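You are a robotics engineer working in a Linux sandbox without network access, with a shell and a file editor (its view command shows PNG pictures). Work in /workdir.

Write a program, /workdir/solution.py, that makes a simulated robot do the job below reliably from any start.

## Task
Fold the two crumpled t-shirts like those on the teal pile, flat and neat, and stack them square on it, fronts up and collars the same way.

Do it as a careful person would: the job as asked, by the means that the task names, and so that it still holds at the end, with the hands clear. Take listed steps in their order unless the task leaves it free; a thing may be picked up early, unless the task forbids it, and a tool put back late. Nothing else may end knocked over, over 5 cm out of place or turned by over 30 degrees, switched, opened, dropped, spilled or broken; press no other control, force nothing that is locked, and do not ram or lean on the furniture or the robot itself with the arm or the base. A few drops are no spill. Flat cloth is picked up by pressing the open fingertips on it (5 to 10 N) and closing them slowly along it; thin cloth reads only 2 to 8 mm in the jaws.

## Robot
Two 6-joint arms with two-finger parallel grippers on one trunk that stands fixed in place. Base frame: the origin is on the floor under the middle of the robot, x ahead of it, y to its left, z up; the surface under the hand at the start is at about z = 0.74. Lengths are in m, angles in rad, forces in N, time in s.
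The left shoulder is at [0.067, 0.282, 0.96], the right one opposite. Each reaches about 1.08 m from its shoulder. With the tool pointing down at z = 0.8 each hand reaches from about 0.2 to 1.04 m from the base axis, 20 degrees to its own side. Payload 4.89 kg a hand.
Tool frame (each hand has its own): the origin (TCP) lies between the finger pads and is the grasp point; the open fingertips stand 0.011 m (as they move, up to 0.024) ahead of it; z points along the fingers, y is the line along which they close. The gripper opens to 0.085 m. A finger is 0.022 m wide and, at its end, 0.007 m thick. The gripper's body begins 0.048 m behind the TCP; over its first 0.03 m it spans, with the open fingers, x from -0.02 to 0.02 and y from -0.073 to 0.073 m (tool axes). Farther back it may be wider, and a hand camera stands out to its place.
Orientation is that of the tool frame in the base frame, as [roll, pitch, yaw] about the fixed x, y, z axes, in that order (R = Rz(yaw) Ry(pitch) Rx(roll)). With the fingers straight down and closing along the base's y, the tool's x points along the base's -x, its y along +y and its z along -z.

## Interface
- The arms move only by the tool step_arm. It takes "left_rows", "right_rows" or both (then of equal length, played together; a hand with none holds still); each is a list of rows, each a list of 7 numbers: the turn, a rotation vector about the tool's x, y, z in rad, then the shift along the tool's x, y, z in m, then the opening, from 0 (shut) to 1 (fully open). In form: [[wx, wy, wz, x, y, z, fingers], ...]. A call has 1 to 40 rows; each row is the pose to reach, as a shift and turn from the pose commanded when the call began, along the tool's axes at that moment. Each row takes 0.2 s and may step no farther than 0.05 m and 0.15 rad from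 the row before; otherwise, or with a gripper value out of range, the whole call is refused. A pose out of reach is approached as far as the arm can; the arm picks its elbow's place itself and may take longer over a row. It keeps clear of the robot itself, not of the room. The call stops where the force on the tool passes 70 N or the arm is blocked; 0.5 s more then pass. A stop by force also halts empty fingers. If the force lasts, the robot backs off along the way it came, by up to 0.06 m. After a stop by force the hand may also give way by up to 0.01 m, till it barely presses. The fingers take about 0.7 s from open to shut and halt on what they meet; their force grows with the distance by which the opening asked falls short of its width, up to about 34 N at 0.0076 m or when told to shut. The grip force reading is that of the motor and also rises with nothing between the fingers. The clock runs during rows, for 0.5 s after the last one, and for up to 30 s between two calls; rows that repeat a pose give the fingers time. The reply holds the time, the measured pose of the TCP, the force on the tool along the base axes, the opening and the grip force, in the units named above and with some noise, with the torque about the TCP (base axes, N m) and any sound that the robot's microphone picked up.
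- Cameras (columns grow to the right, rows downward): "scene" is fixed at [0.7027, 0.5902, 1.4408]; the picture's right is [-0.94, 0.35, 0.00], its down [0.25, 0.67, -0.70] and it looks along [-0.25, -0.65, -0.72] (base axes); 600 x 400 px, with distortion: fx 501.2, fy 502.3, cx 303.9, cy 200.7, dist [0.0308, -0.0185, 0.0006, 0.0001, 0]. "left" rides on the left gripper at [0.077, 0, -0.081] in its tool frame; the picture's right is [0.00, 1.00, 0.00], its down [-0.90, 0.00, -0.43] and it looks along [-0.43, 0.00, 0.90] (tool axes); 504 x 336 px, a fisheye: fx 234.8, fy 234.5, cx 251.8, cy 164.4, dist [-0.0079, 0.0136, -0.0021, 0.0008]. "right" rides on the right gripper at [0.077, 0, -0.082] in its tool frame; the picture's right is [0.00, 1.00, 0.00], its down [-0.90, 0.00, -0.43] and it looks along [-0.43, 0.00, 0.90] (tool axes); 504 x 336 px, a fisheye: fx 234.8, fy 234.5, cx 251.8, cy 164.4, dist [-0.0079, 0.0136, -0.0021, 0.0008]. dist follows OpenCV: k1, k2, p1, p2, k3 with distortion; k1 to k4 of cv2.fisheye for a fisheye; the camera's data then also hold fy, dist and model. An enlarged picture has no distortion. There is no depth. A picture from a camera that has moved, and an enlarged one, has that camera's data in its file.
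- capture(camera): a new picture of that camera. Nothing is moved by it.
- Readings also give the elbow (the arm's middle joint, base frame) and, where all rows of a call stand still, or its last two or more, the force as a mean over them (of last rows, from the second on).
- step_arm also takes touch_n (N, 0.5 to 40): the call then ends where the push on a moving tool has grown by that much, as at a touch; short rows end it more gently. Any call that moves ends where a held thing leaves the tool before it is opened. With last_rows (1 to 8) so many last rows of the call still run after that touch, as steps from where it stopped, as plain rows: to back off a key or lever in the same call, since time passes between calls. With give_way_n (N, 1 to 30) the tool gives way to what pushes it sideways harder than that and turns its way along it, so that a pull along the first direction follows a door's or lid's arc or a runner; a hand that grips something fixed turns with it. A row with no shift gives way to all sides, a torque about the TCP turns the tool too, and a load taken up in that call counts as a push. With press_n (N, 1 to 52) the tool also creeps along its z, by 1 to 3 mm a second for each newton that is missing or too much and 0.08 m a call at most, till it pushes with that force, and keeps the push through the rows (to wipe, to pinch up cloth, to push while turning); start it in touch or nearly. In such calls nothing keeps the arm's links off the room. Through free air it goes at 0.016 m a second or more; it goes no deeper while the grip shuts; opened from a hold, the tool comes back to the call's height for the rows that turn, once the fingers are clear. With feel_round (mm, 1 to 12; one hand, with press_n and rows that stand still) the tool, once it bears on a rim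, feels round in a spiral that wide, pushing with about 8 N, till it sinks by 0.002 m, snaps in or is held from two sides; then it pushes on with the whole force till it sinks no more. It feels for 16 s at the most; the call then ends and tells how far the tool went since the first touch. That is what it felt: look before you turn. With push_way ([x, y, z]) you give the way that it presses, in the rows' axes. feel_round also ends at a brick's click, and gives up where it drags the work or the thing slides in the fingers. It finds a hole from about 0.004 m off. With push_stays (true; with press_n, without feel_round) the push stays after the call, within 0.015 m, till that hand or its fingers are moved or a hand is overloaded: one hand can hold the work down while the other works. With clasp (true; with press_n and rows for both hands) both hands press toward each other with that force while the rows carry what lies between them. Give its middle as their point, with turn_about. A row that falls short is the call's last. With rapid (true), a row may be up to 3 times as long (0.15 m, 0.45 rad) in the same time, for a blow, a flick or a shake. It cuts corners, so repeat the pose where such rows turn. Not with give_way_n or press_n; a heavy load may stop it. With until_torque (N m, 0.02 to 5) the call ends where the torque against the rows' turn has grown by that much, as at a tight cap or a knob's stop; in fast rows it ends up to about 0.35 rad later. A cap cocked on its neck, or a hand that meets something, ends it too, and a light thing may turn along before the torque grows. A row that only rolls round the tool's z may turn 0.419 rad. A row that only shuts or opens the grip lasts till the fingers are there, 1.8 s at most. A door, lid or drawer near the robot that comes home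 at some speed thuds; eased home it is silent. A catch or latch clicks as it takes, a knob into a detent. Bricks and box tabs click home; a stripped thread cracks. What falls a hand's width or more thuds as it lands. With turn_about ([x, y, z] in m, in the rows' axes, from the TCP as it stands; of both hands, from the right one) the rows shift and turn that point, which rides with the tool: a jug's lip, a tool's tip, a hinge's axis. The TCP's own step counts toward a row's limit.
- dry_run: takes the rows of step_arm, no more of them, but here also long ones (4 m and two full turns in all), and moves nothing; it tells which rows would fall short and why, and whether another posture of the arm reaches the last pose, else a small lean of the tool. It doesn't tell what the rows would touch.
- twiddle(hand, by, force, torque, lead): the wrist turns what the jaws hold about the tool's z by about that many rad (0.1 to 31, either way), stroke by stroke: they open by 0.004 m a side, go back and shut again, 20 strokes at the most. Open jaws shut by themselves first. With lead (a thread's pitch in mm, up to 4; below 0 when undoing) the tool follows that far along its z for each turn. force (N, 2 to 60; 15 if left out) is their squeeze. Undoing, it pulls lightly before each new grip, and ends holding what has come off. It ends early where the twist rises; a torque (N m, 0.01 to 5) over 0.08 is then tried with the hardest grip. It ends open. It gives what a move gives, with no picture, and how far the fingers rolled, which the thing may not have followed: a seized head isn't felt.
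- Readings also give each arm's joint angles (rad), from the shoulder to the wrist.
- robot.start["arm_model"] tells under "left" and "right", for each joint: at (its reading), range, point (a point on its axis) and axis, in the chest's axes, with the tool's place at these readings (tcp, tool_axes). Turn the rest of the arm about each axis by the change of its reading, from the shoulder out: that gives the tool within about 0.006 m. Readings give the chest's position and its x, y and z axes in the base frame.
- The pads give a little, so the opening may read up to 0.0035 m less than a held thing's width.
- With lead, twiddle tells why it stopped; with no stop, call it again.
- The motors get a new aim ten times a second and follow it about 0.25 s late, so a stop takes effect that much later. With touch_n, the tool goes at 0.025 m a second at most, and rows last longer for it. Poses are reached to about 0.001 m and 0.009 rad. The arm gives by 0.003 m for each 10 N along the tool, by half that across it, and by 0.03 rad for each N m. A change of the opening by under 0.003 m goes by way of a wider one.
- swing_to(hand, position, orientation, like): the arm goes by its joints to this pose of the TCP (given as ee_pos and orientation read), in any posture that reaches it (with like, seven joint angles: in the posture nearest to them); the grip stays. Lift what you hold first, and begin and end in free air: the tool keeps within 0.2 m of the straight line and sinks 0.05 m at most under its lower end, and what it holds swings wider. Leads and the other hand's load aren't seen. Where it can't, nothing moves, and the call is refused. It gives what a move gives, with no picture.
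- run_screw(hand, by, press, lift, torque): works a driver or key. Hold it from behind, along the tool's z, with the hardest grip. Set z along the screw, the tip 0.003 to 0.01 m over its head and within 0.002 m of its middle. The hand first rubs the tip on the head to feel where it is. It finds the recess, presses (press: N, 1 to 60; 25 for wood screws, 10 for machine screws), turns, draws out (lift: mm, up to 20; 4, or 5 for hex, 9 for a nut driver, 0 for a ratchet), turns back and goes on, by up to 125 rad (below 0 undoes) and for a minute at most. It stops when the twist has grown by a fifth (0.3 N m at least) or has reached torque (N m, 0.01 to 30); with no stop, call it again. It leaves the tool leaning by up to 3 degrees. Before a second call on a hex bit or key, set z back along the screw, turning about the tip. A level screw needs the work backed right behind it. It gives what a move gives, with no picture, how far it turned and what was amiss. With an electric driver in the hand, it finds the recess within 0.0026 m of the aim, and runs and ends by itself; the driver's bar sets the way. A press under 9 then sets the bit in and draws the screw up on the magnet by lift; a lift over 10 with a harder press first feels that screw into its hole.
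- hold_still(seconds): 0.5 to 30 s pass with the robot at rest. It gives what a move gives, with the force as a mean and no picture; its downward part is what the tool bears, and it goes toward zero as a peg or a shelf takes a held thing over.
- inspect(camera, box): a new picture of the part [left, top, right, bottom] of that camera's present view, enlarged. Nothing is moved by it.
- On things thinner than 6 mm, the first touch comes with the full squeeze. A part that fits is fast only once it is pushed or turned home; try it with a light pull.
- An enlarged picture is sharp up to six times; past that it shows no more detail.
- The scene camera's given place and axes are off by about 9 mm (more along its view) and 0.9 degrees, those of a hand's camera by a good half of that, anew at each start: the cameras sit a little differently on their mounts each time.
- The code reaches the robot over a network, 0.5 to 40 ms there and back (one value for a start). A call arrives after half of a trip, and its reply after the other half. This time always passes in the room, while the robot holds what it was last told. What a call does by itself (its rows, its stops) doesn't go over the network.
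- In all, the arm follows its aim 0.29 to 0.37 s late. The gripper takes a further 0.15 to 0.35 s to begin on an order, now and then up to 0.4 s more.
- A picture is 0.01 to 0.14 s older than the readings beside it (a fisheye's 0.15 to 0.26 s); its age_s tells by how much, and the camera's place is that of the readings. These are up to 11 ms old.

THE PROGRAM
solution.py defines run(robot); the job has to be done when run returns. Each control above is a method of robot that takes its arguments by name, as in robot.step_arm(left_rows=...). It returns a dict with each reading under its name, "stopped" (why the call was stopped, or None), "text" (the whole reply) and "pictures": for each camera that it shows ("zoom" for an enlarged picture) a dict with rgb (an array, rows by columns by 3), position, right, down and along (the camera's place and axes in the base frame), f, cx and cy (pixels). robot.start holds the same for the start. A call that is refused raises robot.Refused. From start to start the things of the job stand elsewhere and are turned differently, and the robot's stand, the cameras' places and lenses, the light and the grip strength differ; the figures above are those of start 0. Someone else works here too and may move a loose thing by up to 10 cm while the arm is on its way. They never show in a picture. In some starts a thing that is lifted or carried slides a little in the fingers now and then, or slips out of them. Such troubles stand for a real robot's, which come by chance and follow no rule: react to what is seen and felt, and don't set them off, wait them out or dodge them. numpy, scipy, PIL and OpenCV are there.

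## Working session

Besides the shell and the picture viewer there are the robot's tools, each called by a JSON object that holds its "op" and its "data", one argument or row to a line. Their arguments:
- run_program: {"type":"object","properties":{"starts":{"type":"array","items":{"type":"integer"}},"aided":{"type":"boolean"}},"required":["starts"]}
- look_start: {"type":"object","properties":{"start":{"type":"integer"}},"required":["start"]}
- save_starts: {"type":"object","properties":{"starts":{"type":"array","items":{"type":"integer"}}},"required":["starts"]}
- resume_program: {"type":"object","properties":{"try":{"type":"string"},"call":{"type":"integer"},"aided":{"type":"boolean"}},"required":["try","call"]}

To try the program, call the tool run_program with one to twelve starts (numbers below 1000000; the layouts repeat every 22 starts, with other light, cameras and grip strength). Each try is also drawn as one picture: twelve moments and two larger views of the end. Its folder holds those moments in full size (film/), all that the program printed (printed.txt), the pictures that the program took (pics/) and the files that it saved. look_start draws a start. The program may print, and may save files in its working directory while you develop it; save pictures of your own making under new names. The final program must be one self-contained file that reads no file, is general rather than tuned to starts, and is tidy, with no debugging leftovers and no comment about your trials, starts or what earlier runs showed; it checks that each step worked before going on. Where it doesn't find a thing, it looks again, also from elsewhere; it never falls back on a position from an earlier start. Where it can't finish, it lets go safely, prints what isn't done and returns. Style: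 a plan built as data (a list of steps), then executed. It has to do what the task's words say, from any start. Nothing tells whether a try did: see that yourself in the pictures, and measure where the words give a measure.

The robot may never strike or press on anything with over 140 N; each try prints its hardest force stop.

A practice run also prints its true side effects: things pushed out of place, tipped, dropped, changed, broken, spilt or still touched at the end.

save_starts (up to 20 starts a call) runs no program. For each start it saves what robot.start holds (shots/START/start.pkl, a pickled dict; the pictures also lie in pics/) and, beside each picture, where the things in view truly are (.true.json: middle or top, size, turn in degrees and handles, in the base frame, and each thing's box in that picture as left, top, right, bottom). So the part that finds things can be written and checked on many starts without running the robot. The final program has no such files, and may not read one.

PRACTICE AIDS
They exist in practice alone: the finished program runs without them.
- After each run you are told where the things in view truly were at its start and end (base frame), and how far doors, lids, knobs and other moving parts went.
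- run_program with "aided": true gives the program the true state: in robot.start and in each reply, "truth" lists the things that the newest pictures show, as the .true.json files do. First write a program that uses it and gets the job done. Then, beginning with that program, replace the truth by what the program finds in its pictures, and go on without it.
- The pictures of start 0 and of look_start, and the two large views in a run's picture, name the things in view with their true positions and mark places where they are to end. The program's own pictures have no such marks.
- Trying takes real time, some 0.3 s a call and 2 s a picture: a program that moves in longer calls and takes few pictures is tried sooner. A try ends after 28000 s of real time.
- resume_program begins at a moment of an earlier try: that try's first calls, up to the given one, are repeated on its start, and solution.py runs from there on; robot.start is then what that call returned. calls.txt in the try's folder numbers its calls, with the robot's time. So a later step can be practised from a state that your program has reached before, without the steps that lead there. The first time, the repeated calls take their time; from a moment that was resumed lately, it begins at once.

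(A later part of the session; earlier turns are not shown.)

```bash
cd /workdir; cat dev/p3_cell.py
```

```text
# ---------------------------------------------------------------- looking, pinching, laying down

CAMERA_IN_TOOL, CAMERA_TILT = np.array([0.077, 0.0, -0.081 - TIP]), 25.5
SURVEY_POSES = [((0.55, 0.30, 1.2), (0, -8, 0)), ((0.62, 0.22, 1.03), (-80, -20, 0)), ((0.46, 0.25, 0.98), (0, 20, 0)),
                ((0.62, 0.33, 1.1), (60, -30, 0)), ((0.59, 0.32, 1.08), (0, -20, -30))]  # the left hand's; mirrored
COLOURS = ("green", "orange")
HELD = 0.0015  # the jaws read more than this with cloth in them
WALL_GAP = 0.11  # what a hand with its camera, or a wrist, takes up
NEAREST_WRIST = 0.21  # ahead of the robot's middle
TIME_LIMIT = 1200
SIDE_BY_SIDE = {"left": -90, "right": 90}  # the yaws with which the hands get nearest to each other


class Pinch:
    """A place to pinch: the fingers close along `across` from that width, while the hand shifts by sweep."""

    def __init__(self, xy, inward, across, width, sweep, height=0.0):
        self.xy, self.inward, self.across, self.width, self.sweep = xy, inward, across, width, sweep
        self.height = height

    @property
    def end(self):
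        return self.xy + self.sweep

    def deeper(self):
        return Pinch(self.xy + 0.009 * self.inward, self.inward, self.across, self.width + 0.004, self.sweep,
                     self.height)


def corner_pinch(point, inward, inset=0.022, height=0.0):
    """Gathers a ridge that runs into the corner."""
    across = perp(inward)
    return Pinch(point + inset * inward - 0.005 * across, inward, across, 0.042, 0.01 * across, height)


def edge_pinch(point, inward, depth=0.026, gap=0.008, height=0.0):
    """One finger stays on the cloth, that far from its edge; the other sweeps the edge up to it."""
    width = depth + gap
    return Pinch(point + (depth - width / 2) * inward, inward, inward, width, width / 2 * inward, height)


def by_side(pinches):
    return dict(zip(HANDS, sorted(pinches, key=lambda p: -p.xy[1])))


def abreast(hands, centre, across, width, height, **angles):
    """Aims for one hand at centre or for both, width apart; across leads from the right hand to the left."""
    return {h: Aim(over(centre + SIDE[h] * width / 2 * across, height), **{k: a[h] for k, a in angles.items()})
            for h in hands}


class Cell:
    """The robot at the table: what it knows of it, and the moves that all steps share."""

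    def __init__(self, robot):
        self.robot, self.arms = robot, Arms(robot)
        self.mounts = {h: np.zeros(6) for h in HANDS}
        self.table = self.pile = self.middle = self.last_look = None
        self.places = {}  # by colour
        self.stacked = []  # the colour and frame of each shirt that has been laid on the pile

    def check_time(self):
        if self.arms.reading["time"] > TIME_LIMIT:
            raise OutOfTime

    def capture(self, hand):
        return View(hand, self.robot.capture(camera=hand)["pictures"][hand], self.mounts[hand])

    def survey(self):
        """Finds the cameras' mounts, the pile, the shirts and the table, and picks the middle of the work."""
        self.mounts = {h: np.zeros(6) for h in HANDS}
        views = [View(h, self.robot.start["pictures"][h]) for h in HANDS]
        for shift in ((0, 0, 0), (0.1, 0.2, 0.05), (-0.1, 0.1, 0.1)):
            for place, (yaw, pitch, roll) in SURVEY_POSES:
                self.arms.move({h: Aim(np.add(place, shift) * (1, SIDE[h], 1), SIDE[h] * yaw, pitch, SIDE[h] * roll,
                                       JAWS) for h in HANDS}, hold=2)
                views += [self.capture(h) for h in HANDS]
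            mounts = find_mounts(views[-12:])
            placed = [View(v.hand, v.picture, mounts[v.hand]) for v in views[-10:]]
            found = {c: [s for s in (find_shape(v, c, None, 0.03) for v in placed[:6]) if s]
                     for c in ("teal", *COLOURS)}
            if all(found.values()):
                break
        else:
            raise Setback("the pile and the two shirts are not all to be seen")
        best = {c: max(shapes, key=lambda s: (s.whole, -dist(s.centre, s.view.origin[:2])))
                for c, shapes in found.items()}
        self.mounts, self.places = mounts, {c: shape.centre for c, shape in best.items()}
        self.table = table = Table(placed, list(self.places.values()))
        self.pile = fit_pile(best["teal"])
        self.middle = np.array([np.clip(0.56, table.near + 0.245, table.far - 0.38),
                                np.clip(0.0, self.places["teal"][1] + 0.395, table.left - 0.58)])
        self.note("survey", self.places, vars(self.table), self.middle, self.pile.origin, heading(self.pile.up))

    def top(self):
        """The pile's height."""
        return PILE_HEIGHT + THICKNESS * len(self.stacked)

    def free(self, xy):
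        """Whether this point is on the table, clear of the pile, and leaves a hand room before the wall."""
        return self.table.holds(xy, 0.008) and xy[0] < self.table.far - WALL_GAP \
            and beyond_folded(self.pile, xy) > 0.045

    def can_pinch(self, pinches, gap=0.118):
        places = {h: p.xy for h, p in pinches.items()}
        return workable(places) and all(map(self.free, places.values())) and (len(places) < 2 or clearance(places) > gap)

    def resting(self, hand):
        y = self.middle[1] + SIDE[hand] * 0.42 if self.table else SIDE[hand] * 0.42
        return Aim((0.45, y, 1.1), 0, 0, 0)

    def alone(self, hand, aim):
        """A leg for that hand, with the other one out of its way."""
        return {hand: aim, OTHER[hand]: self.resting(OTHER[hand])}

    @staticmethod
    def viewpoint(hand, xy, height):
        """From that high, as nearly straight above xy as the hand reaches."""
        for back in np.arange(0.0, 0.6, 0.03):
            origin = over(xy - back * unit(xy - ARM_BASE[hand]), height)
            pitch = np.degrees(np.arctan2(xy[0] - origin[0], height)) + 13 - CAMERA_TILT
            place = origin - pointing_down(0, pitch) @ CAMERA_IN_TOOL
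            if out_of_reach(hand, place, pointing_down(0, pitch)) <= 0:
                break
        return Aim(place, 0, pitch, 0, JAWS)

    def look(self, colour, height=0.56, level=0.004):
        """The outline of that shirt, at that level; looks again, also from elsewhere, till all of it is in view."""
        if self.last_look and self.last_look[:3] == (colour, level, self.arms.reading["time"]):
            return self.last_look[3]
        spots = [self.places[colour]] + [self.middle + [0.08, y] for y in (0.0, 0.4, -0.4)]
        shape = None
        for attempt in range(6):
            xy = np.minimum(shape.centre if shape else spots[attempt % len(spots)], (self.table.far - WALL_GAP, 1.0))
            eye = handiest(xy)
            self.arms.move(self.alone(eye, self.viewpoint(eye, xy, height + 0.04 * min(attempt, 3))), hold=2)
            shape = find_shape(self.capture(eye), colour, self.table, level)
            if shape and (shape.whole or attempt >= 2):
                self.places[colour] = shape.centre
                self.last_look = colour, level, self.arms.reading["time"], shape
                self.note("look", shape)
                return shape
        raise Setback(f"the {colour} shirt is not to be seen")

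    def trailing(self, ends, way, degrees):
        """The rolls with which the fingertips trail behind hands that go that way, if their wrists have room."""
        xs = [xy[0] for xy in ends.values()]
        room = self.table.far - WALL_GAP + 0.02 - max(xs) if way[0] > 0 else min(xs) - NEAREST_WRIST
        degrees = min(degrees, np.degrees(np.arcsin(np.clip(room / (TOOL_LINK * abs(way[0]) + 1e-6), 0, 1))))
        return {h: -degrees * float(way @ direction(self.arms.yaw(h) + 90)) for h in ends}

    def pinch(self, pinches, wishes=None):
        """Presses the open fingertips on the cloth and closes them along it; an empty hand tries again farther in.

        Each hand takes the yaw nearer to its wish. Gives the places that the hands hold."""
        arms, pinches = self.arms, dict(pinches)
        if not workable({h: p.xy for h, p in pinches.items()}) or \
                max(p.xy[0] for p in pinches.values()) > self.table.far - WALL_GAP:
            raise Setback("a place to pinch is out of reach")
        wishes = wishes or {h: arm_plane(h, p.xy)[0] for h, p in pinches.items()}
        yaws = {h: wishes[h] + wrap(heading(p.across) - 90 - wishes[h], 180) for h, p in pinches.items()}
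        pitches = {h: level_pitch(h, over(p.xy, p.height), yaws[h]) for h, p in pinches.items()}
        if np.ptp(list(yaws.values())) < 20:  # of hands that face the same way, the near one leans off the far one
            pitches[min(pinches, key=lambda h: pinches[h].xy[0])] = max(pitches.values(), key=abs)
        first = {h: Aim(over(pinches[h].xy, pinches[h].height + 0.11), yaws[h], pitches[h], 0, pinches[h].width)
                 if h in pinches else self.resting(h) for h in HANDS}
        floor = {h: p.height + 0.011 * abs(np.sin(np.radians(pitches[h]))) for h, p in pinches.items()}
        empty = dict(pinches)
        for force in (7, 9, 10):
            arms.move(first, {"step": 0.06, **{h: Aim(over(p.xy, floor[h] + 0.015)) for h, p in empty.items()}},
                      {h: Aim(over(p.xy, floor[h] + 0.004)) for h, p in empty.items()}, hold=1)
            self.note("over", {h: (p.xy.round(3), arms.angles[h].round()) for h, p in empty.items()})
            if any(dist(arms.place(h), over(p.xy, floor[h])) > 0.03 for h, p in empty.items()):
                raise Setback("a hand did not get to the cloth")
            arms.move({"rows": 3, **{h: Aim(over(p.xy, floor[h] + 0.002)) for h, p in empty.items()}},
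                      {"rows": 5, **{h: Aim(over(p.end, floor[h] + 0.005), width=0.0) for h, p in empty.items()}},
                      step=SLOW, hold=2, press_n=force)
            self.note("pinched")
            empty = {h: p.deeper() for h, p in empty.items() if arms.opening(h) < HELD}
            if not empty:
                return {h: p.end for h, p in pinches.items()}
            pinches.update(empty)
            first = {"rows": 4, **{h: Aim(over(p.xy, floor[h] + 0.035), width=p.width) for h, p in empty.items()}}
        raise Setback(f"the {' and the '.join(empty)} hand got no cloth")

    def holding(self):
        return [h for h in HANDS if self.arms.width[h] == 0 and self.arms.opening(h) >= HELD]

    def carry(self, *legs, **options):
        """A move with cloth in the hands that it names."""
        stopped = self.arms.move(*legs, **options)
        self.note("carried")
        if any(h in leg and h not in self.holding() for leg in legs for h in HANDS):
            raise Setback("the cloth has slipped from a hand")
        if stopped and "touch_n" not in options and \
                any(dist(self.arms.place(h), legs[-1][h].p) > 0.025 for h in HANDS if h in legs[-1]):
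            raise Setback(stopped)

    def parting(self, ends, width, away):
        """The legs that open the hands at these aims and lift them off the cloth, aslant toward away."""
        def lifted(shift, height, righting):
            aims = {}
            for h, end in ends.items():
                roll = end.angles[2]
                trails = roll * (away @ direction(self.arms.yaw(h) + 90)) <= 0
                aims[h] = Aim(end.p + np.r_[shift * away, height], roll=roll * (1 - righting * trails), width=width)
            return aims

        return [{"rows": 2, **lifted(0, 0.004, 0)}, {"rows": 2, **lifted(0, 0.004, 0)},
                {"rows": 2, **lifted(1, 0.025, 0.3)}, {"step": BRISK, **lifted(1.2, 0.11, 1)}]

    def let_go(self, hands, width=0.042, away=0 * X):
        ends = {h: Aim(self.arms.place(h), roll=self.arms.angles[h][2]) for h in hands}
        self.arms.move(*self.parting(ends, width, away))

    def lay(self, routes, step, width, away):
        """Carries the cloth along the first of these lists of legs that leaves the arms room, and lets go."""
        def roomy(legs):
            beyond = {h: Aim(aim.p + np.r_[0.6 * away, 0]) for h, aim in legs[-1].items()}
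            return self.arms.have_room(*legs, beyond, *self.parting(legs[-1], width, away))

        legs = next(filter(roomy, routes), routes[-1])
        self.note("route", [r is legs for r in routes])
        self.carry(*legs, step=step)
        self.let_go(legs[-1], width, away)

    def empty_hands(self):
        """Puts down over the middle what hangs from the hands, and opens them."""
        arms, self.last_look = self.arms, None
        high = [h for h in self.holding() if arms.place(h)[2] > TABLE_Z + 0.16]
        if high:
            idle = {h: self.resting(h) for h in HANDS if h not in high}
            arms.move({**idle, **{h: Aim(over(arms.place(h), 0.45), pitch=0, roll=0) for h in high}},
                      abreast(high, self.middle + 0.2 * X, Y, 0.3 * (len(high) - 1), 0.45),
                      abreast(high, self.middle - 0.15 * X, Y, 0.3 * (len(high) - 1), 0.04), step=BRISK)
        low = [h for h in HANDS if arms.width[h] == 0 or arms.place(h)[2] < TABLE_Z + 0.1]
        if low:
            self.let_go(low)

    def lay_line(self, hand):
        """Lets the shirt hang from one hand and draws it out along the table; gives the way that it was drawn."""
        way = SIDE[hand] * Y
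        centre = np.maximum(self.middle, (0, self.pile.origin[1] + 0.42))
        start, end = centre - 0.2 * way, centre + 0.23 * way
        here = self.arms.place(hand)[:2]
        past_pile = beyond_folded(self.pile, here) < 0.06
        self.carry({hand: Aim(over(here, 0.5) if past_pile else over((here + start) / 2, 0.38))},
                   {hand: Aim(over(start - 0.05 * way, 0.55), arm_plane(hand, self.middle)[0], 0)},
                   {"rows": 2, hand: Aim()}, {"step": BRISK, hand: Aim(over(start, 0.44))},
                   {"step": BRISK, hand: Aim(over(end - 0.05 * way, 0.045))},
                   {"step": SLOW, hand: Aim(over(end, 0.016))}, step=0.12)
        self.let_go([hand])
        return way

    def spread(self, pinches, most, drop, way, span, tilt):
        """Hangs the shirt from both hands, pulls it taut (no wider than most) and lays it down, drawing it that way.

        drop is its length below the hands; span is where, along way, they begin and end. Gives way back."""
        arms = self.arms
        swing = wrap(90 - heading(pinches["left"].xy - pinches["right"].xy))
        held = self.pinch(pinches, {h: -SIDE[h] * 40 - swing / 2 for h in HANDS})
        line, width = unit(held["left"] - held["right"]), dist(*held.values()) - 0.01
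        self.carry(abreast(HANDS, sum(held.values()) / 2, line, width, 0.18),
                   abreast(HANDS, self.middle, Y, width, drop + 0.06, yaw={h: arms.yaw(h) + swing for h in HANDS},
                           pitch=dict.fromkeys(HANDS, 0)), step=0.11)
        self.carry(abreast(HANDS, self.middle, Y, max(most, width + 0.004), drop + 0.06), step=SLOW, touch_n=2.2)
        width = dist(arms.place("left"), arms.place("right")) - 0.006
        start, end = (self.middle + s * way for s in span)
        self.carry(abreast(HANDS, start, Y, width, drop + 0.025), {"rows": 2, "left": Aim()},
                   {"step": 0.07, **abreast(HANDS, end - 0.04 * way, Y, width, 0.036,
                                            roll=self.trailing(dict.fromkeys(HANDS, end), way, tilt))},
                   {"step": SLOW, **abreast(HANDS, end, Y, width, 0.012)}, step=BRISK)
        self.let_go(HANDS, *((0.03, 0.03 * way) if tilt else ()))
        return way

    def fold(self, pinches, point, way, wishes, level, rise):
        """Carries the pinched places to their mirror images, that high, in the line through point across way."""
        held = self.pinch(pinches, wishes)
        radii = {h: (point - xy) @ way for h, xy in held.items()}
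        pitches = {h: self.arms.angles[h][1] for h in held}
        shares = np.linspace(0, 1, 3 + int(np.pi * max(radii.values()) / 0.04))[1:]

        def route(tilt, near_righting):
            righting = {h: near_righting if held[h][0] < held[OTHER[h]][0] else 1 for h in held}
            rolls = self.trailing({h: held[h] + 2 * radii[h] * way for h in held}, way, tilt)
            return [{h: Aim(over(held[h] + r * (1 - np.cos(np.pi * s)) * way,
                                 rise * r * np.sin(np.pi * s) + level * s + 0.004 * (1 - s)),
                            pitch=pitches[h] * (1 - righting[h] * s), roll=rolls[h] * max(0, 2 * s - 1))
                     for h, r in radii.items()} for s in shares]

        self.lay([route(30, 1), route(30, 0.5), route(15, 1), route(15, 0)], SLOW, 0.024, 0.02 * way)
```

```bash
cd /workdir; cat dev/p4_steps.py; cat dev/dbg.py
```

```text
# ---------------------------------------------------------------- working a shirt open

class Shirt:
    """One of the two shirts: its frame once it lies flat, and the moves that have been tried to get it so."""

    def __init__(self):
        self.colour = self.frame = None
        self.moves = []
        self.drawn = None  # the way that the last move drew it

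    def last(self, count=1):
        return self.moves[-count:]


def flatten(cell, shirt):
    """Takes the best hold that the outline offers, again and again, till the shirt lies flat on its front."""
    while True:
        shape = cell.look(shirt.colour)
        drawn, shirt.drawn = shirt.drawn, None
        by_tips = drawn is not None and shirt.last() == ["ends"]
        hem = find_hem(shape, drawn if by_tips else None) if shape.area > 0.06 or by_tips else None
        collar = next(iter(find_collars(shape)), None) if shape.area > 0.06 else None
        frame = hem and fit_frame(shape, body_line(), hem_frame(hem))
        cell.note("see", shirt, shape, frame, collar)
        if frame and collar and lies_flat(cell, shape, frame, collar, shirt.moves.count("hem")):
            shirt.frame, shirt.moves = frame, []
            return
        cell.check_time()
        holds = good_holds(shirt, shape, hem, frame, collar, drawn) if "line" in (["line"] + shirt.moves)[-8:] else []
        name, lay = next(((name, lay) for name, lay in holds if cell.can_pinch(lay.pinches)), ("line", None))
        shirt.moves.append(name)
        cell.note("move", name)
        shirt.drawn = cell.spread(*lay) if lay else draw_out(cell, shirt, shape, drawn)
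        cell.places[shirt.colour] = cell.middle


def lies_flat(cell, shape, frame, collar, tries):
    """Whether the shirt is ready to be folded; many tries make it less strict."""
    slack = np.clip((tries - 1) / 4, 0, 1)
    askew, short = np.abs(frame.own(collar.origin))
    return (frame.misfit < 0.0075 and collar.misfit < 0.0035 + 0.002 * slack
            and askew < 0.015 + 0.008 * slack and short < 0.024
            and min(sleeve_cover(shape, frame, side) for side in (1, -1)) > 0.42 - 0.15 * slack
            and abs(wrap(heading(frame.up), 180)) < 15 and not front_up(shape, frame)
            and all(cell.can_pinch(side_pinches(shape, frame, side), 0) for side in (1, -1)))


Lay = namedtuple("Lay", "pinches most drop way span tilt")  # the arguments of Cell.spread


def good_holds(shirt, shape, hem, frame, collar, drawn):
    """The two-handed holds worth trying, the best first. A hold at the hem leaves the body flattest."""
    if hem:
        tops = [frame.own(edge_along(shape, frame.world((u, -0.2)), frame.up))[1] for u in (-0.11, 0.11)]
        upright = min(tops) > -0.065 and frame.misfit < 0.009
        tucked = min(sleeve_cover(shape, frame, side) for side in (1, -1)) < 0.42 and not front_up(shape, frame)
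        if upright and (shirt.last(2) == ["hem"] * 2 or shirt.last() == ["hem"] and tucked):
            yield from by_shoulders(shape, frame)
        if shirt.last(3) != ["hem"] * 3:
            showing = front_up(shape, frame, 0.135) if frame.misfit < 0.012 else front_up(shape)
            yield "hem", by_hem(shape, hem, showing)
    if collar and collar.misfit < (0.0045 if shape.area < 0.11 else 0.006) and shirt.last(2) != ["shoulders"] * 2:
        yield from by_shoulders(shape, collar)
    if drawn is None:
        return
    if shirt.last() == ["ends"]:
        yield from by_apex(shape, drawn)
    elif shirt.last() != ["line"]:
        yield from by_low_corners(shape, drawn)
    elif shirt.moves.count("line") >= 2 and dist(*shape.ends()) > 0.41:
        yield "ends", Lay(by_side([corner_pinch(*shape.tip(k * Y)) for k in (1, -1)]), 0.54, 0.36, -X, (-0.22, 0.19), 0)


def lay_way(pinches, body, face_up):
    """The way to draw so that the shirt lands on its front; body leads from the held edge into the cloth."""
    body_near = perp(unit(pinches["left"].xy - pinches["right"].xy)) @ body > 0
    return -X if body_near == face_up else X


def by_shoulders(shape, frame):
    """A hold at the two shoulders, if both of them are there."""
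    outs = [min(0.15, abs(frame.own(edge_along(shape, frame.world((0, -0.105)), k * frame.across))[0]) - 0.025)
            for k in (1, -1)]
    if min(outs) > 0.1:
        pinches = by_side([edge_pinch(edge_along(shape, frame.world((k * out, -0.105)), frame.up), -frame.up, 0.028)
                           for k, out in zip((1, -1), outs)])
        below = np.mean([frame.own(p.xy)[1] for p in pinches.values()])
        way = lay_way(pinches, -frame.up, front_up(shape, frame))
        yield "shoulders", Lay(pinches, sum(outs) + 0.05, LENGTH + 0.03 + below, way, (-0.22, LENGTH / 2 + below), 30)


def by_hem(shape, hem, face_up):
    """A hold at the hem, as near to its corners as there is cloth for the inner fingers."""
    points = [next((p for p in run[8:20] if shape.outside(p + 0.028 * hem.inward) < -0.006), run[20])
              for run in (hem.run, hem.run[::-1])]
    pinches = by_side([edge_pinch(point, hem.inward) for point in points])
    return Lay(pinches, 2 * HALF_WIDTH, LENGTH, lay_way(pinches, hem.inward, face_up), (-0.2, 0.2), 30)


def by_corners(shape, tips):
    """A hold at two corners of the outline: those of the hem or, if they are far apart, the two sleeves."""
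    pinches = by_side([corner_pinch(*tip) for tip in tips])
    way = lay_way(pinches, shape.centre - tips[0][0], front_up(shape))
    return "corners", Lay(pinches, 0.48, 0.36 if dist(tips[0][0], tips[1][0]) > 0.36 else LENGTH, way, (-0.2, 0.19), 0)


def by_apex(shape, drawn):
    """A shirt held by its ends lands as a triangle. Its apex is a sleeve, or the hem's corner if a side is straight."""
    apex = shape.tip(-drawn)
    ends = sorted((shape.tip(unit(k * Y + 0.3 * drawn)) for k in (1, -1)), key=lambda end: dist(end[0], apex[0]))
    short = polyline([apex[0], ends[0][0]])
    if dist(short[0], short[-1]) > 0.21 and np.abs(shape.outside(short)).max() < 0.018:
        yield by_corners(shape, (apex, ends[0]))
    if dist(ends[1][0], apex[0]) > 0.25:
        yield by_corners(shape, (apex, ends[1]))


def by_low_corners(shape, drawn):
    """A hold at the two corners that hung lowest."""
    tips = [shape.tip(unit(k * 0.6 * Y - drawn)) for k in (1, -1)]
    if shape.area > 0.075 and dist(tips[0][0], tips[1][0]) > 0.22:
        yield by_corners(shape, tips)


def draw_out(cell, shirt, shape, drawn):
    """Takes the shirt by the point that hung lowest, or by one far out, and lays it down as a line."""
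    if (beyond_folded(cell.pile, shape.points) < 0).mean() > 0.15:
        return cell.lay_line(take_from_pile(cell, shape))
    offsets = shape.outline - shape.centre
    if drawn is not None and shirt.moves.count("line") % 4 and shirt.last(2) == ["line"] * 2:
        worth = -offsets @ drawn
    else:
        worth = np.abs(offsets[:, 0]) if shape.area > 0.045 else np.linalg.norm(offsets, axis=1)
    for point in shape.outline[np.argsort(-worth)][::3]:
        pinches = {handiest(point): corner_pinch(point, shape.inward(point))}
        if cell.can_pinch(pinches):
            return cell.lay_line(*cell.pinch(pinches))
    raise Setback("no edge of the shirt can be reached")


def take_from_pile(cell, shape):
    """Feels for the top of the shirt, well within its outline, and pinches it there; gives the hand."""
    shape = cell.look(shape.colour, 0.42, cell.top())
    xy = shape.points[shape.outside(shape.points).argmin()]
    hand = handiest(xy)
    cell.arms.move(cell.alone(hand, Aim(over(xy, cell.top() + 0.05), 0, 0, 0, 0.042)), step=BRISK)
    cell.arms.move({hand: Aim(over(xy, 0))}, step=SLOW, touch_n=2)
    cell.pinch({hand: corner_pinch(xy, X, 0, cell.arms.place(hand)[2] - TABLE_Z)})
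    return hand


# ---------------------------------------------------------------- the other steps

def look_around(cell, first, second):
    """The shirt nearer to the pile comes first."""
    cell.survey()
    first.colour, second.colour = sorted(COLOURS, key=lambda colour: cell.places[colour][1])


def put_aside(cell, shirt):
    """Takes the heap to the table's left end."""
    spot = np.array([cell.table.near + 0.3, cell.table.left - 0.14])
    heap = cell.look(shirt.colour, level=0.03).centre
    if heap[1] < spot[1] - 0.08:
        cell.arms.move(cell.alone("left", Aim(over(heap, 0.17), arm_plane("left", heap)[0], 0, 0, 0.042)),
                       {"step": SLOW, "left": Aim(over(heap, 0.025))}, {"left": Aim(width=0.0)})
        cell.carry(*[{"left": Aim(over(xy, height))} for xy, height in ((heap, 0.28), (spot, 0.28), (spot, 0.06))],
                   step=0.11)
        cell.let_go(["left"], 0.07)
        cell.places[shirt.colour] = spot


def expect_body(cell, shirt, folded):
    """The outline of the shirt, which has to lie flat with these sides folded in."""
    shape = cell.look(shirt.colour)
    halves = [HALF_FOLDED if side in folded else HALF_WIDTH for side in (1, -1)]
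    shirt.frame = fit_frame(shape, np.vstack([polyline(both_sides(NECK)), body_line(*halves)]), shirt.frame)
    across = shirt.frame.own(shape.outline)[:, 0]
    cell.note("body", shape, shirt.frame)
    if shirt.frame.misfit > 0.008 or any((side * across).max() > HALF_FOLDED + 0.022 for side in folded):
        raise Undone("the sides are not straight")
    return shape


def side_pinches(shape, frame, side):
    """At the sleeve and at the side, next to the hem. The hand of that side takes the farther place."""
    out = side * frame.across
    own = "left" if out[1] > 0 else "right"
    beside = np.abs(frame.own(shape.outline)[:, 1] + 0.122) < 0.016
    cuff = shape.outline[np.argmax(np.where(beside, shape.outline @ out, -np.inf))]
    hem = frame.own(edge_along(shape, frame.world((side * 0.125, -0.3)), -frame.up))[1]
    edge = frame.world((frame.own(edge_along(shape, frame.world((0, -0.385)), out))[0], hem + 0.022))
    pinches = [edge_pinch(cuff - 0.006 * frame.up, -out, 0.03), edge_pinch(edge, -out, 0.024)]
    return dict(zip((OTHER[own], own), sorted(pinches, key=lambda pinch: pinch.xy[0])))


def fold_side(cell, shirt, side, folded):
    shape, frame = expect_body(cell, shirt, folded), shirt.frame
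    cell.fold(side_pinches(shape, frame, side), frame.world((side * (HALF_FOLDED - 0.002), 0)), -side * frame.across,
              dict.fromkeys(HANDS, 0), 0.018, 0.8)


def fold_in_half(cell, shirt):
    """Lays the hem on the collar."""
    shape, frame = expect_body(cell, shirt, (1, -1)), shirt.frame
    hem = [edge_along(shape, frame.world((u, -0.2)), -frame.up) for u in (0.066, -0.066)]
    cell.fold(by_side([edge_pinch(point, frame.up, 0.028, height=0.003) for point in hem]),
              frame.world((0, -FIRST_FOLD)), frame.up, SIDE_BY_SIDE, 0.026, 0.7)
    cell.places[shirt.colour] = frame.world((0, -FIRST_FOLD / 2))


def expect_package(cell, shirt):
    """The outline of the shirt, which has to lie folded."""
    shape = cell.look(shirt.colour, 0.42, 0.014)
    start = Frame(shape.centre + 0.46 * FIRST_FOLD * shirt.frame.up, shirt.frame.up)
    shirt.frame = fit_frame(shape, body_line(HALF_FOLDED, HALF_FOLDED, 0.04, FIRST_FOLD), start)
    cell.note("package", shape, shirt.frame)
    width, length = np.ptp(shirt.frame.own(shape.outline), axis=0)
    if shirt.frame.misfit > 0.007 or width > 2 * HALF_FOLDED + 0.04 or not 0.19 < length < 0.27:
        raise Undone("the folded shirt is not square")
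    return shape


def turn_fold_away(cell, shirt):
    """Spins the folded shirt under the open fingertips till its fold points the way of the pile's collars."""
    arms = cell.arms
    shape = expect_package(cell, shirt)
    degrees = wrap(heading(-cell.pile.up) - heading(shirt.frame.up))
    if abs(degrees) < 25:
        return
    hand, spot = handiest(shape.centre), cell.middle - 0.03 * X
    yaw = arm_plane(hand, shape.centre)[0] - degrees / 2
    arms.move(cell.alone(hand, Aim(over(shape.centre, 0.11), yaw, 0, 0, 0.07)),
              {"step": SLOW, hand: Aim(over(shape.centre, 0.022))})
    arms.move({hand: Aim(over(shape.centre, 0.004))}, step=SLOW, touch_n=2.5)
    level = arms.place(hand)[2] - TABLE_Z
    arms.move({"rows": 3, hand: Aim()}, {hand: Aim(over(spot, level), yaw + 1.05 * degrees)}, step=SLOW, hold=1,
              press_n=4)
    arms.move({"step": SLOW, hand: Aim(over(spot, 0.04))}, {hand: Aim(over(spot, 0.12))})
    shirt.frame, cell.places[shirt.colour] = Frame(spot, -cell.pile.up), spot


def find_pile(cell):
    """Sets the pile's frame by the shirt on top of it."""
    if cell.stacked:
        colour, before = cell.stacked[-1]
        now = fit_folded(cell.look(colour, 0.42, cell.top() - 0.006), [heading(before.up)])
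        cell.stacked[-1] = colour, now
        cell.pile = Frame(now.world(before.own(cell.pile.origin)),
                          direction(heading(cell.pile.up) + heading(now.up) - heading(before.up)))
    else:
        cell.pile = fit_pile(cell.look("teal", 0.42, cell.top() - 0.006))
    cell.note("pile", cell.pile.origin.round(3), round(heading(cell.pile.up), 1), round(cell.pile.misfit, 4))


def stack(cell, shirt):
    """Lifts the shirt by its fold and lays it on the pile, collar first, so that it turns front up."""
    shape, frame = expect_package(cell, shirt), shirt.frame
    find_pile(cell)
    pile, top, drop = cell.pile, cell.top(), FOLDED_LENGTH
    both = abs(heading(pile.up)) < 35 and lean_needed("left", over(pile.world((0.066, 0.02)), top + drop)) < 48
    pinches = [edge_pinch(edge_along(shape, frame.world((u, -0.12)), -frame.up), frame.up, 0.028, 0.012, 0.005)
               for u in ((0.066, -0.066) if both else (0,))]
    held = cell.pinch(by_side(pinches) if both else {"right": pinches[0]}, SIDE_BY_SIDE)
    centre, width = np.mean(list(held.values()), 0), 0.132 * both
    swing = wrap(heading(-pile.up) - heading(frame.up))
    cell.carry(*[abreast(held, centre + 0.9 * drop * (1 - np.cos(t)) * frame.up, -frame.across, width,
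                         0.01 + drop * np.sin(t)) for t in np.radians([15, 30, 45, 60, 75])],
               abreast(held, centre + 0.85 * drop * frame.up, -frame.across, width, top + drop + 0.07), step=SLOW)

    def above(up, height, **angles):
        return abreast(held, pile.world((0, up)), pile.across, width, top + height, **angles)

    def route(tilt, pitch):
        """With the fingertips trailing by tilt, and both wrists leant to the left by pitch."""
        rolls = cell.trailing(dict.fromkeys(held, pile.world((0, -drop))), -pile.up, tilt)
        return [above(0.02, drop + 0.005, pitch={h: SIDE[h] * pitch for h in held}),
                above(0.055 - drop, 0.045, roll=rolls), above(0.01 - drop, 0.028, roll=rolls)]

    cell.carry({"step": 0.06, **above(0.02, drop + 0.05, yaw={h: cell.arms.yaw(h) + swing for h in held},
                                      pitch=dict.fromkeys(held, 0))}, step=SLOW, hold=4)
    cell.places[shirt.colour] = pile.world((0, -drop / 2))
    cell.lay([route(20, 0), route(0, 0), route(-10, 20), route(-20, 28)], 0.03, 0.036, -0.025 * pile.up)


def check_stack(cell, shirt):
    """The shirt has to lie folded, front up and square on the pile, and to cover what is under it."""
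    shape = cell.look(shirt.colour, 0.42, cell.top() + THICKNESS - 0.006)
    frame = fit_folded(shape, [heading(cell.pile.up)])
    shift = dist(shape.centre, cell.pile.world((0, -0.53 * FOLDED_LENGTH)))
    angle = wrap(heading(frame.up) - heading(cell.pile.up))
    overhang = beyond_folded(cell.pile, shape.outline).max()
    under = find_shape(shape.view, cell.stacked[-1][0] if cell.stacked else "teal", cell.table, cell.top())
    print(f"the {shirt.colour} shirt lies {1000 * shift:.0f} mm and {angle:.0f} degrees off the pile, "
          f"and juts out by {1000 * overhang:.0f} mm")
    cell.note("stack", shape, frame)
    if shift > 0.025 or abs(angle) > 12 or overhang > 0.04 or frame.misfit > 0.011 or not front_up(shape, frame) \
            or (under and under.area > 0.01):
        raise Undone("it does not lie neat and square on the pile")
    cell.stacked.append((shirt.colour, frame))


def clear_hands(cell):
    cell.empty_hands()
    cell.arms.move({h: cell.resting(h) for h in HANDS})


# ---------------------------------------------------------------- the plan

Step = namedtuple("Step", "name action arguments")


def make_plan():
    first, second = Shirt(), Shirt()
    plan = [Step("find the pile and the shirts", look_around, (first, second)),
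            Step("put the second shirt aside", put_aside, (second,))]
    for which, shirt in (("first", first), ("second", second)):
        plan += [Step(f"lay the {which} shirt flat", flatten, (shirt,)),
                 Step(f"fold one side of the {which} shirt", fold_side, (shirt, 1, ())),
                 Step(f"fold the other side of the {which} shirt", fold_side, (shirt, -1, (1,))),
                 Step(f"fold the {which} shirt in half", fold_in_half, (shirt,)),
                 Step(f"turn the {which} shirt to suit the pile", turn_fold_away, (shirt,)),
                 Step(f"lay the {which} shirt on the pile", stack, (shirt,)),
                 Step(f"check the {which} shirt on the pile", check_stack, (shirt,))]
    return plan


def run(robot):
    cell, plan, index, failures = Cell(robot), make_plan(), 0, 0
    try:
        while index < len(plan):
            step = plan[index]
            print(f"{cell.arms.reading['time']:.0f} s: {step.name}")
            try:
                step.action(cell, *step.arguments)
                index, failures = index + 1, 0
            except (Setback, robot.Refused) as why:
                print(f"setback: {why}")
                failures += 1
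                cell.empty_hands()
                cell.check_time()
                if isinstance(why, Undone) or failures >= 3:
                    index = max((i for i in range(index) if plan[i].action is flatten
                                 and plan[i].arguments[0] is step.arguments[0]), default=index)
                if failures >= 20:
                    break
    except OutOfTime:
        print("the time is up")
    clear_hands(cell)
    print("not done: " + "; ".join(step.name for step in plan[index:]) if index < len(plan) else "done")
import time, pickle, sys
T0 = time.time()
class Spy:
    def __init__(self, robot):
        self.__dict__.update(_r=robot, start=robot.start, Refused=robot.Refused, truth={}, calls=0)
    def __getattr__(self, k):
        f = getattr(self._r, k)
        def g(**kw):
            r = f(**kw); self.calls += 1
            if r.get("stopped") and "changed by" not in r["stopped"]: print(f"[c{self.calls} {r['time']:.0f}s/0] STOP", r["stopped"][:200], r["left_ee_pos"], r["right_ee_pos"], file=LOG)
            if k == "dry_run" and "every" not in r["text"]: print(f"[c{self.calls} 0s/0] dry", r["text"][:200], file=LOG)
            if r.get("truth"): self.truth = {t["name"].split()[0]: t for t in r["truth"]}
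            return r
        return g
CLOSE = ()
LOG = open("log.txt", "w")
_print = print
def print(*a, **k):
    _print(*a, file=LOG, flush=True)
    if "file" not in k and not a[0][0].isdigit(): _print(*a)
def dbg_note(self, what, *details):
    a = self.arms; head = f"[c{self.robot.calls} {a.reading['time']:.0f}s/{time.time()-T0:.0f}] {what}"
    if what == "move": self.tag = details[0]
    if what == "see":
        shirt, s, hem, collar = details
        print(head, "collar", collar and round(collar.misfit, 4), "hem", hem and (round(hem.misfit, 4), [round(sleeve_cover(s, hem, k), 2) for k in (1, -1)], round(heading(hem.up)), collar and hem.own(collar.origin).round(3).tolist(), bool(front_up(s, hem))), file=LOG)
    elif what in ("body", "package", "stack"):
        s, f = details; self.tag = ""
        e = lambda p, w: f.own(edge_along(s, f.world(p), w[0] * f.across + w[1] * f.up)).round(3).tolist()
        print(head, f.origin.round(3), round(heading(f.up), 1), round(f.misfit, 4), "low", [e((u, -0.15), (0, -1))[1] for u in (-0.07, 0, 0.07)],
              "sides", [[e((0, v), (k, 0))[0] for v in ((-0.05, -0.125, -0.2, -0.3, -0.4) if what == "body" else (-0.05, -0.12, -0.19))] for k in (1, -1)],
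              "top", [e((u, -0.1), (0, 1))[1] for u in (-0.08, -0.049, 0, 0.049, 0.08)], file=LOG)
        if what == "stack": dbg_note(self, "scene", "stack")
    elif what == "look":
        s = details[0]; dbg_note.n = getattr(dbg_note, "n", 0) + 1
        im = s.view.from_above(s.view.rgb, s.height).copy()
        pickle.dump({k: v for k, v in vars(self).items() if k in ("mounts", "middle", "places")} | {"table": vars(self.table), "angles": a.angles, "pile": [self.pile.origin, self.pile.up]}, open(f"c{dbg_note.n:02d}.pkl", "wb"))
        pickle.dump((s.view.hand, s.view.picture, self.mounts[s.view.hand], s.colour, self.robot.truth.get(s.colour), vars(self.table)), open(f"v{dbg_note.n:02d}.pkl", "wb"))
        im[np.rint(to_map(s.outline)[:, 1]).astype(int), np.rint(to_map(s.outline)[:, 0]).astype(int)] = (255, 0, 255)
        t = self.robot.truth.get(s.colour); txt = ""
        if t and "neck" in t:
            for lab, q in zip(["h0", "h1", "s0", "s1", "n"], t["own_corners"] + [t["neck"]]):
                u = tuple(int(v) for v in to_map(q[:2])); cv2.circle(im, u, 2, (0, 0, 255), -1); cv2.putText(im, lab, (u[0] + 4, u[1]), 0, 0.5, (0, 0, 160), 1)
            txt = f"open {t['lies_open']} top {t['top_z']}"
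        u = np.clip(to_map(s.centre).astype(int), 160, (MAP_SIZE[1] - 160, MAP_SIZE[0] - 160))
        im = im[u[1] - 150:u[1] + 150, u[0] - 160:u[0] + 160].copy()
        cv2.putText(im, f"c{self.robot.calls} {getattr(self, 'tag', '')} {txt}", (2, 295), 0, 0.55, (200, 0, 0), 1)
        cv2.imwrite(f"o{dbg_note.n:02d}.png", im[:, :, ::-1])
        print(head, f"o{dbg_note.n:02d}", s.colour, s.centre.round(3), f"area {s.area:.4f} len {dist(*s.ends()):.3f}", s.whole, txt, t and t.get("own_corners"), t and t.get("neck"), file=LOG)
    else:
        r = a.reading
        if what == "scene":
            dbg_note.k = getattr(dbg_note, "k", 0) + 1
            im = self.robot.capture(camera="scene")["pictures"]["scene"]["rgb"].copy()
            cv2.putText(im, f"c{self.robot.calls} {details}", (2, 390), 0, 0.6, (255, 0, 0), 2)
            cv2.imwrite(f"k{dbg_note.k:02d}.png", im[:, :, ::-1])
        print(head, *details, (r["stopped"] or "")[:70], *[f"|{h[0]} {np.round(a.place(h)-(0,0,TABLE_Z),3).tolist()} F{r[h+'_contact_force']} o{r[h+'_opening']}" for h in HANDS], file=LOG)
Cell.note = dbg_note
_run = run
def run(robot): _run(Spy(robot))
TIME_LIMIT = 430
```

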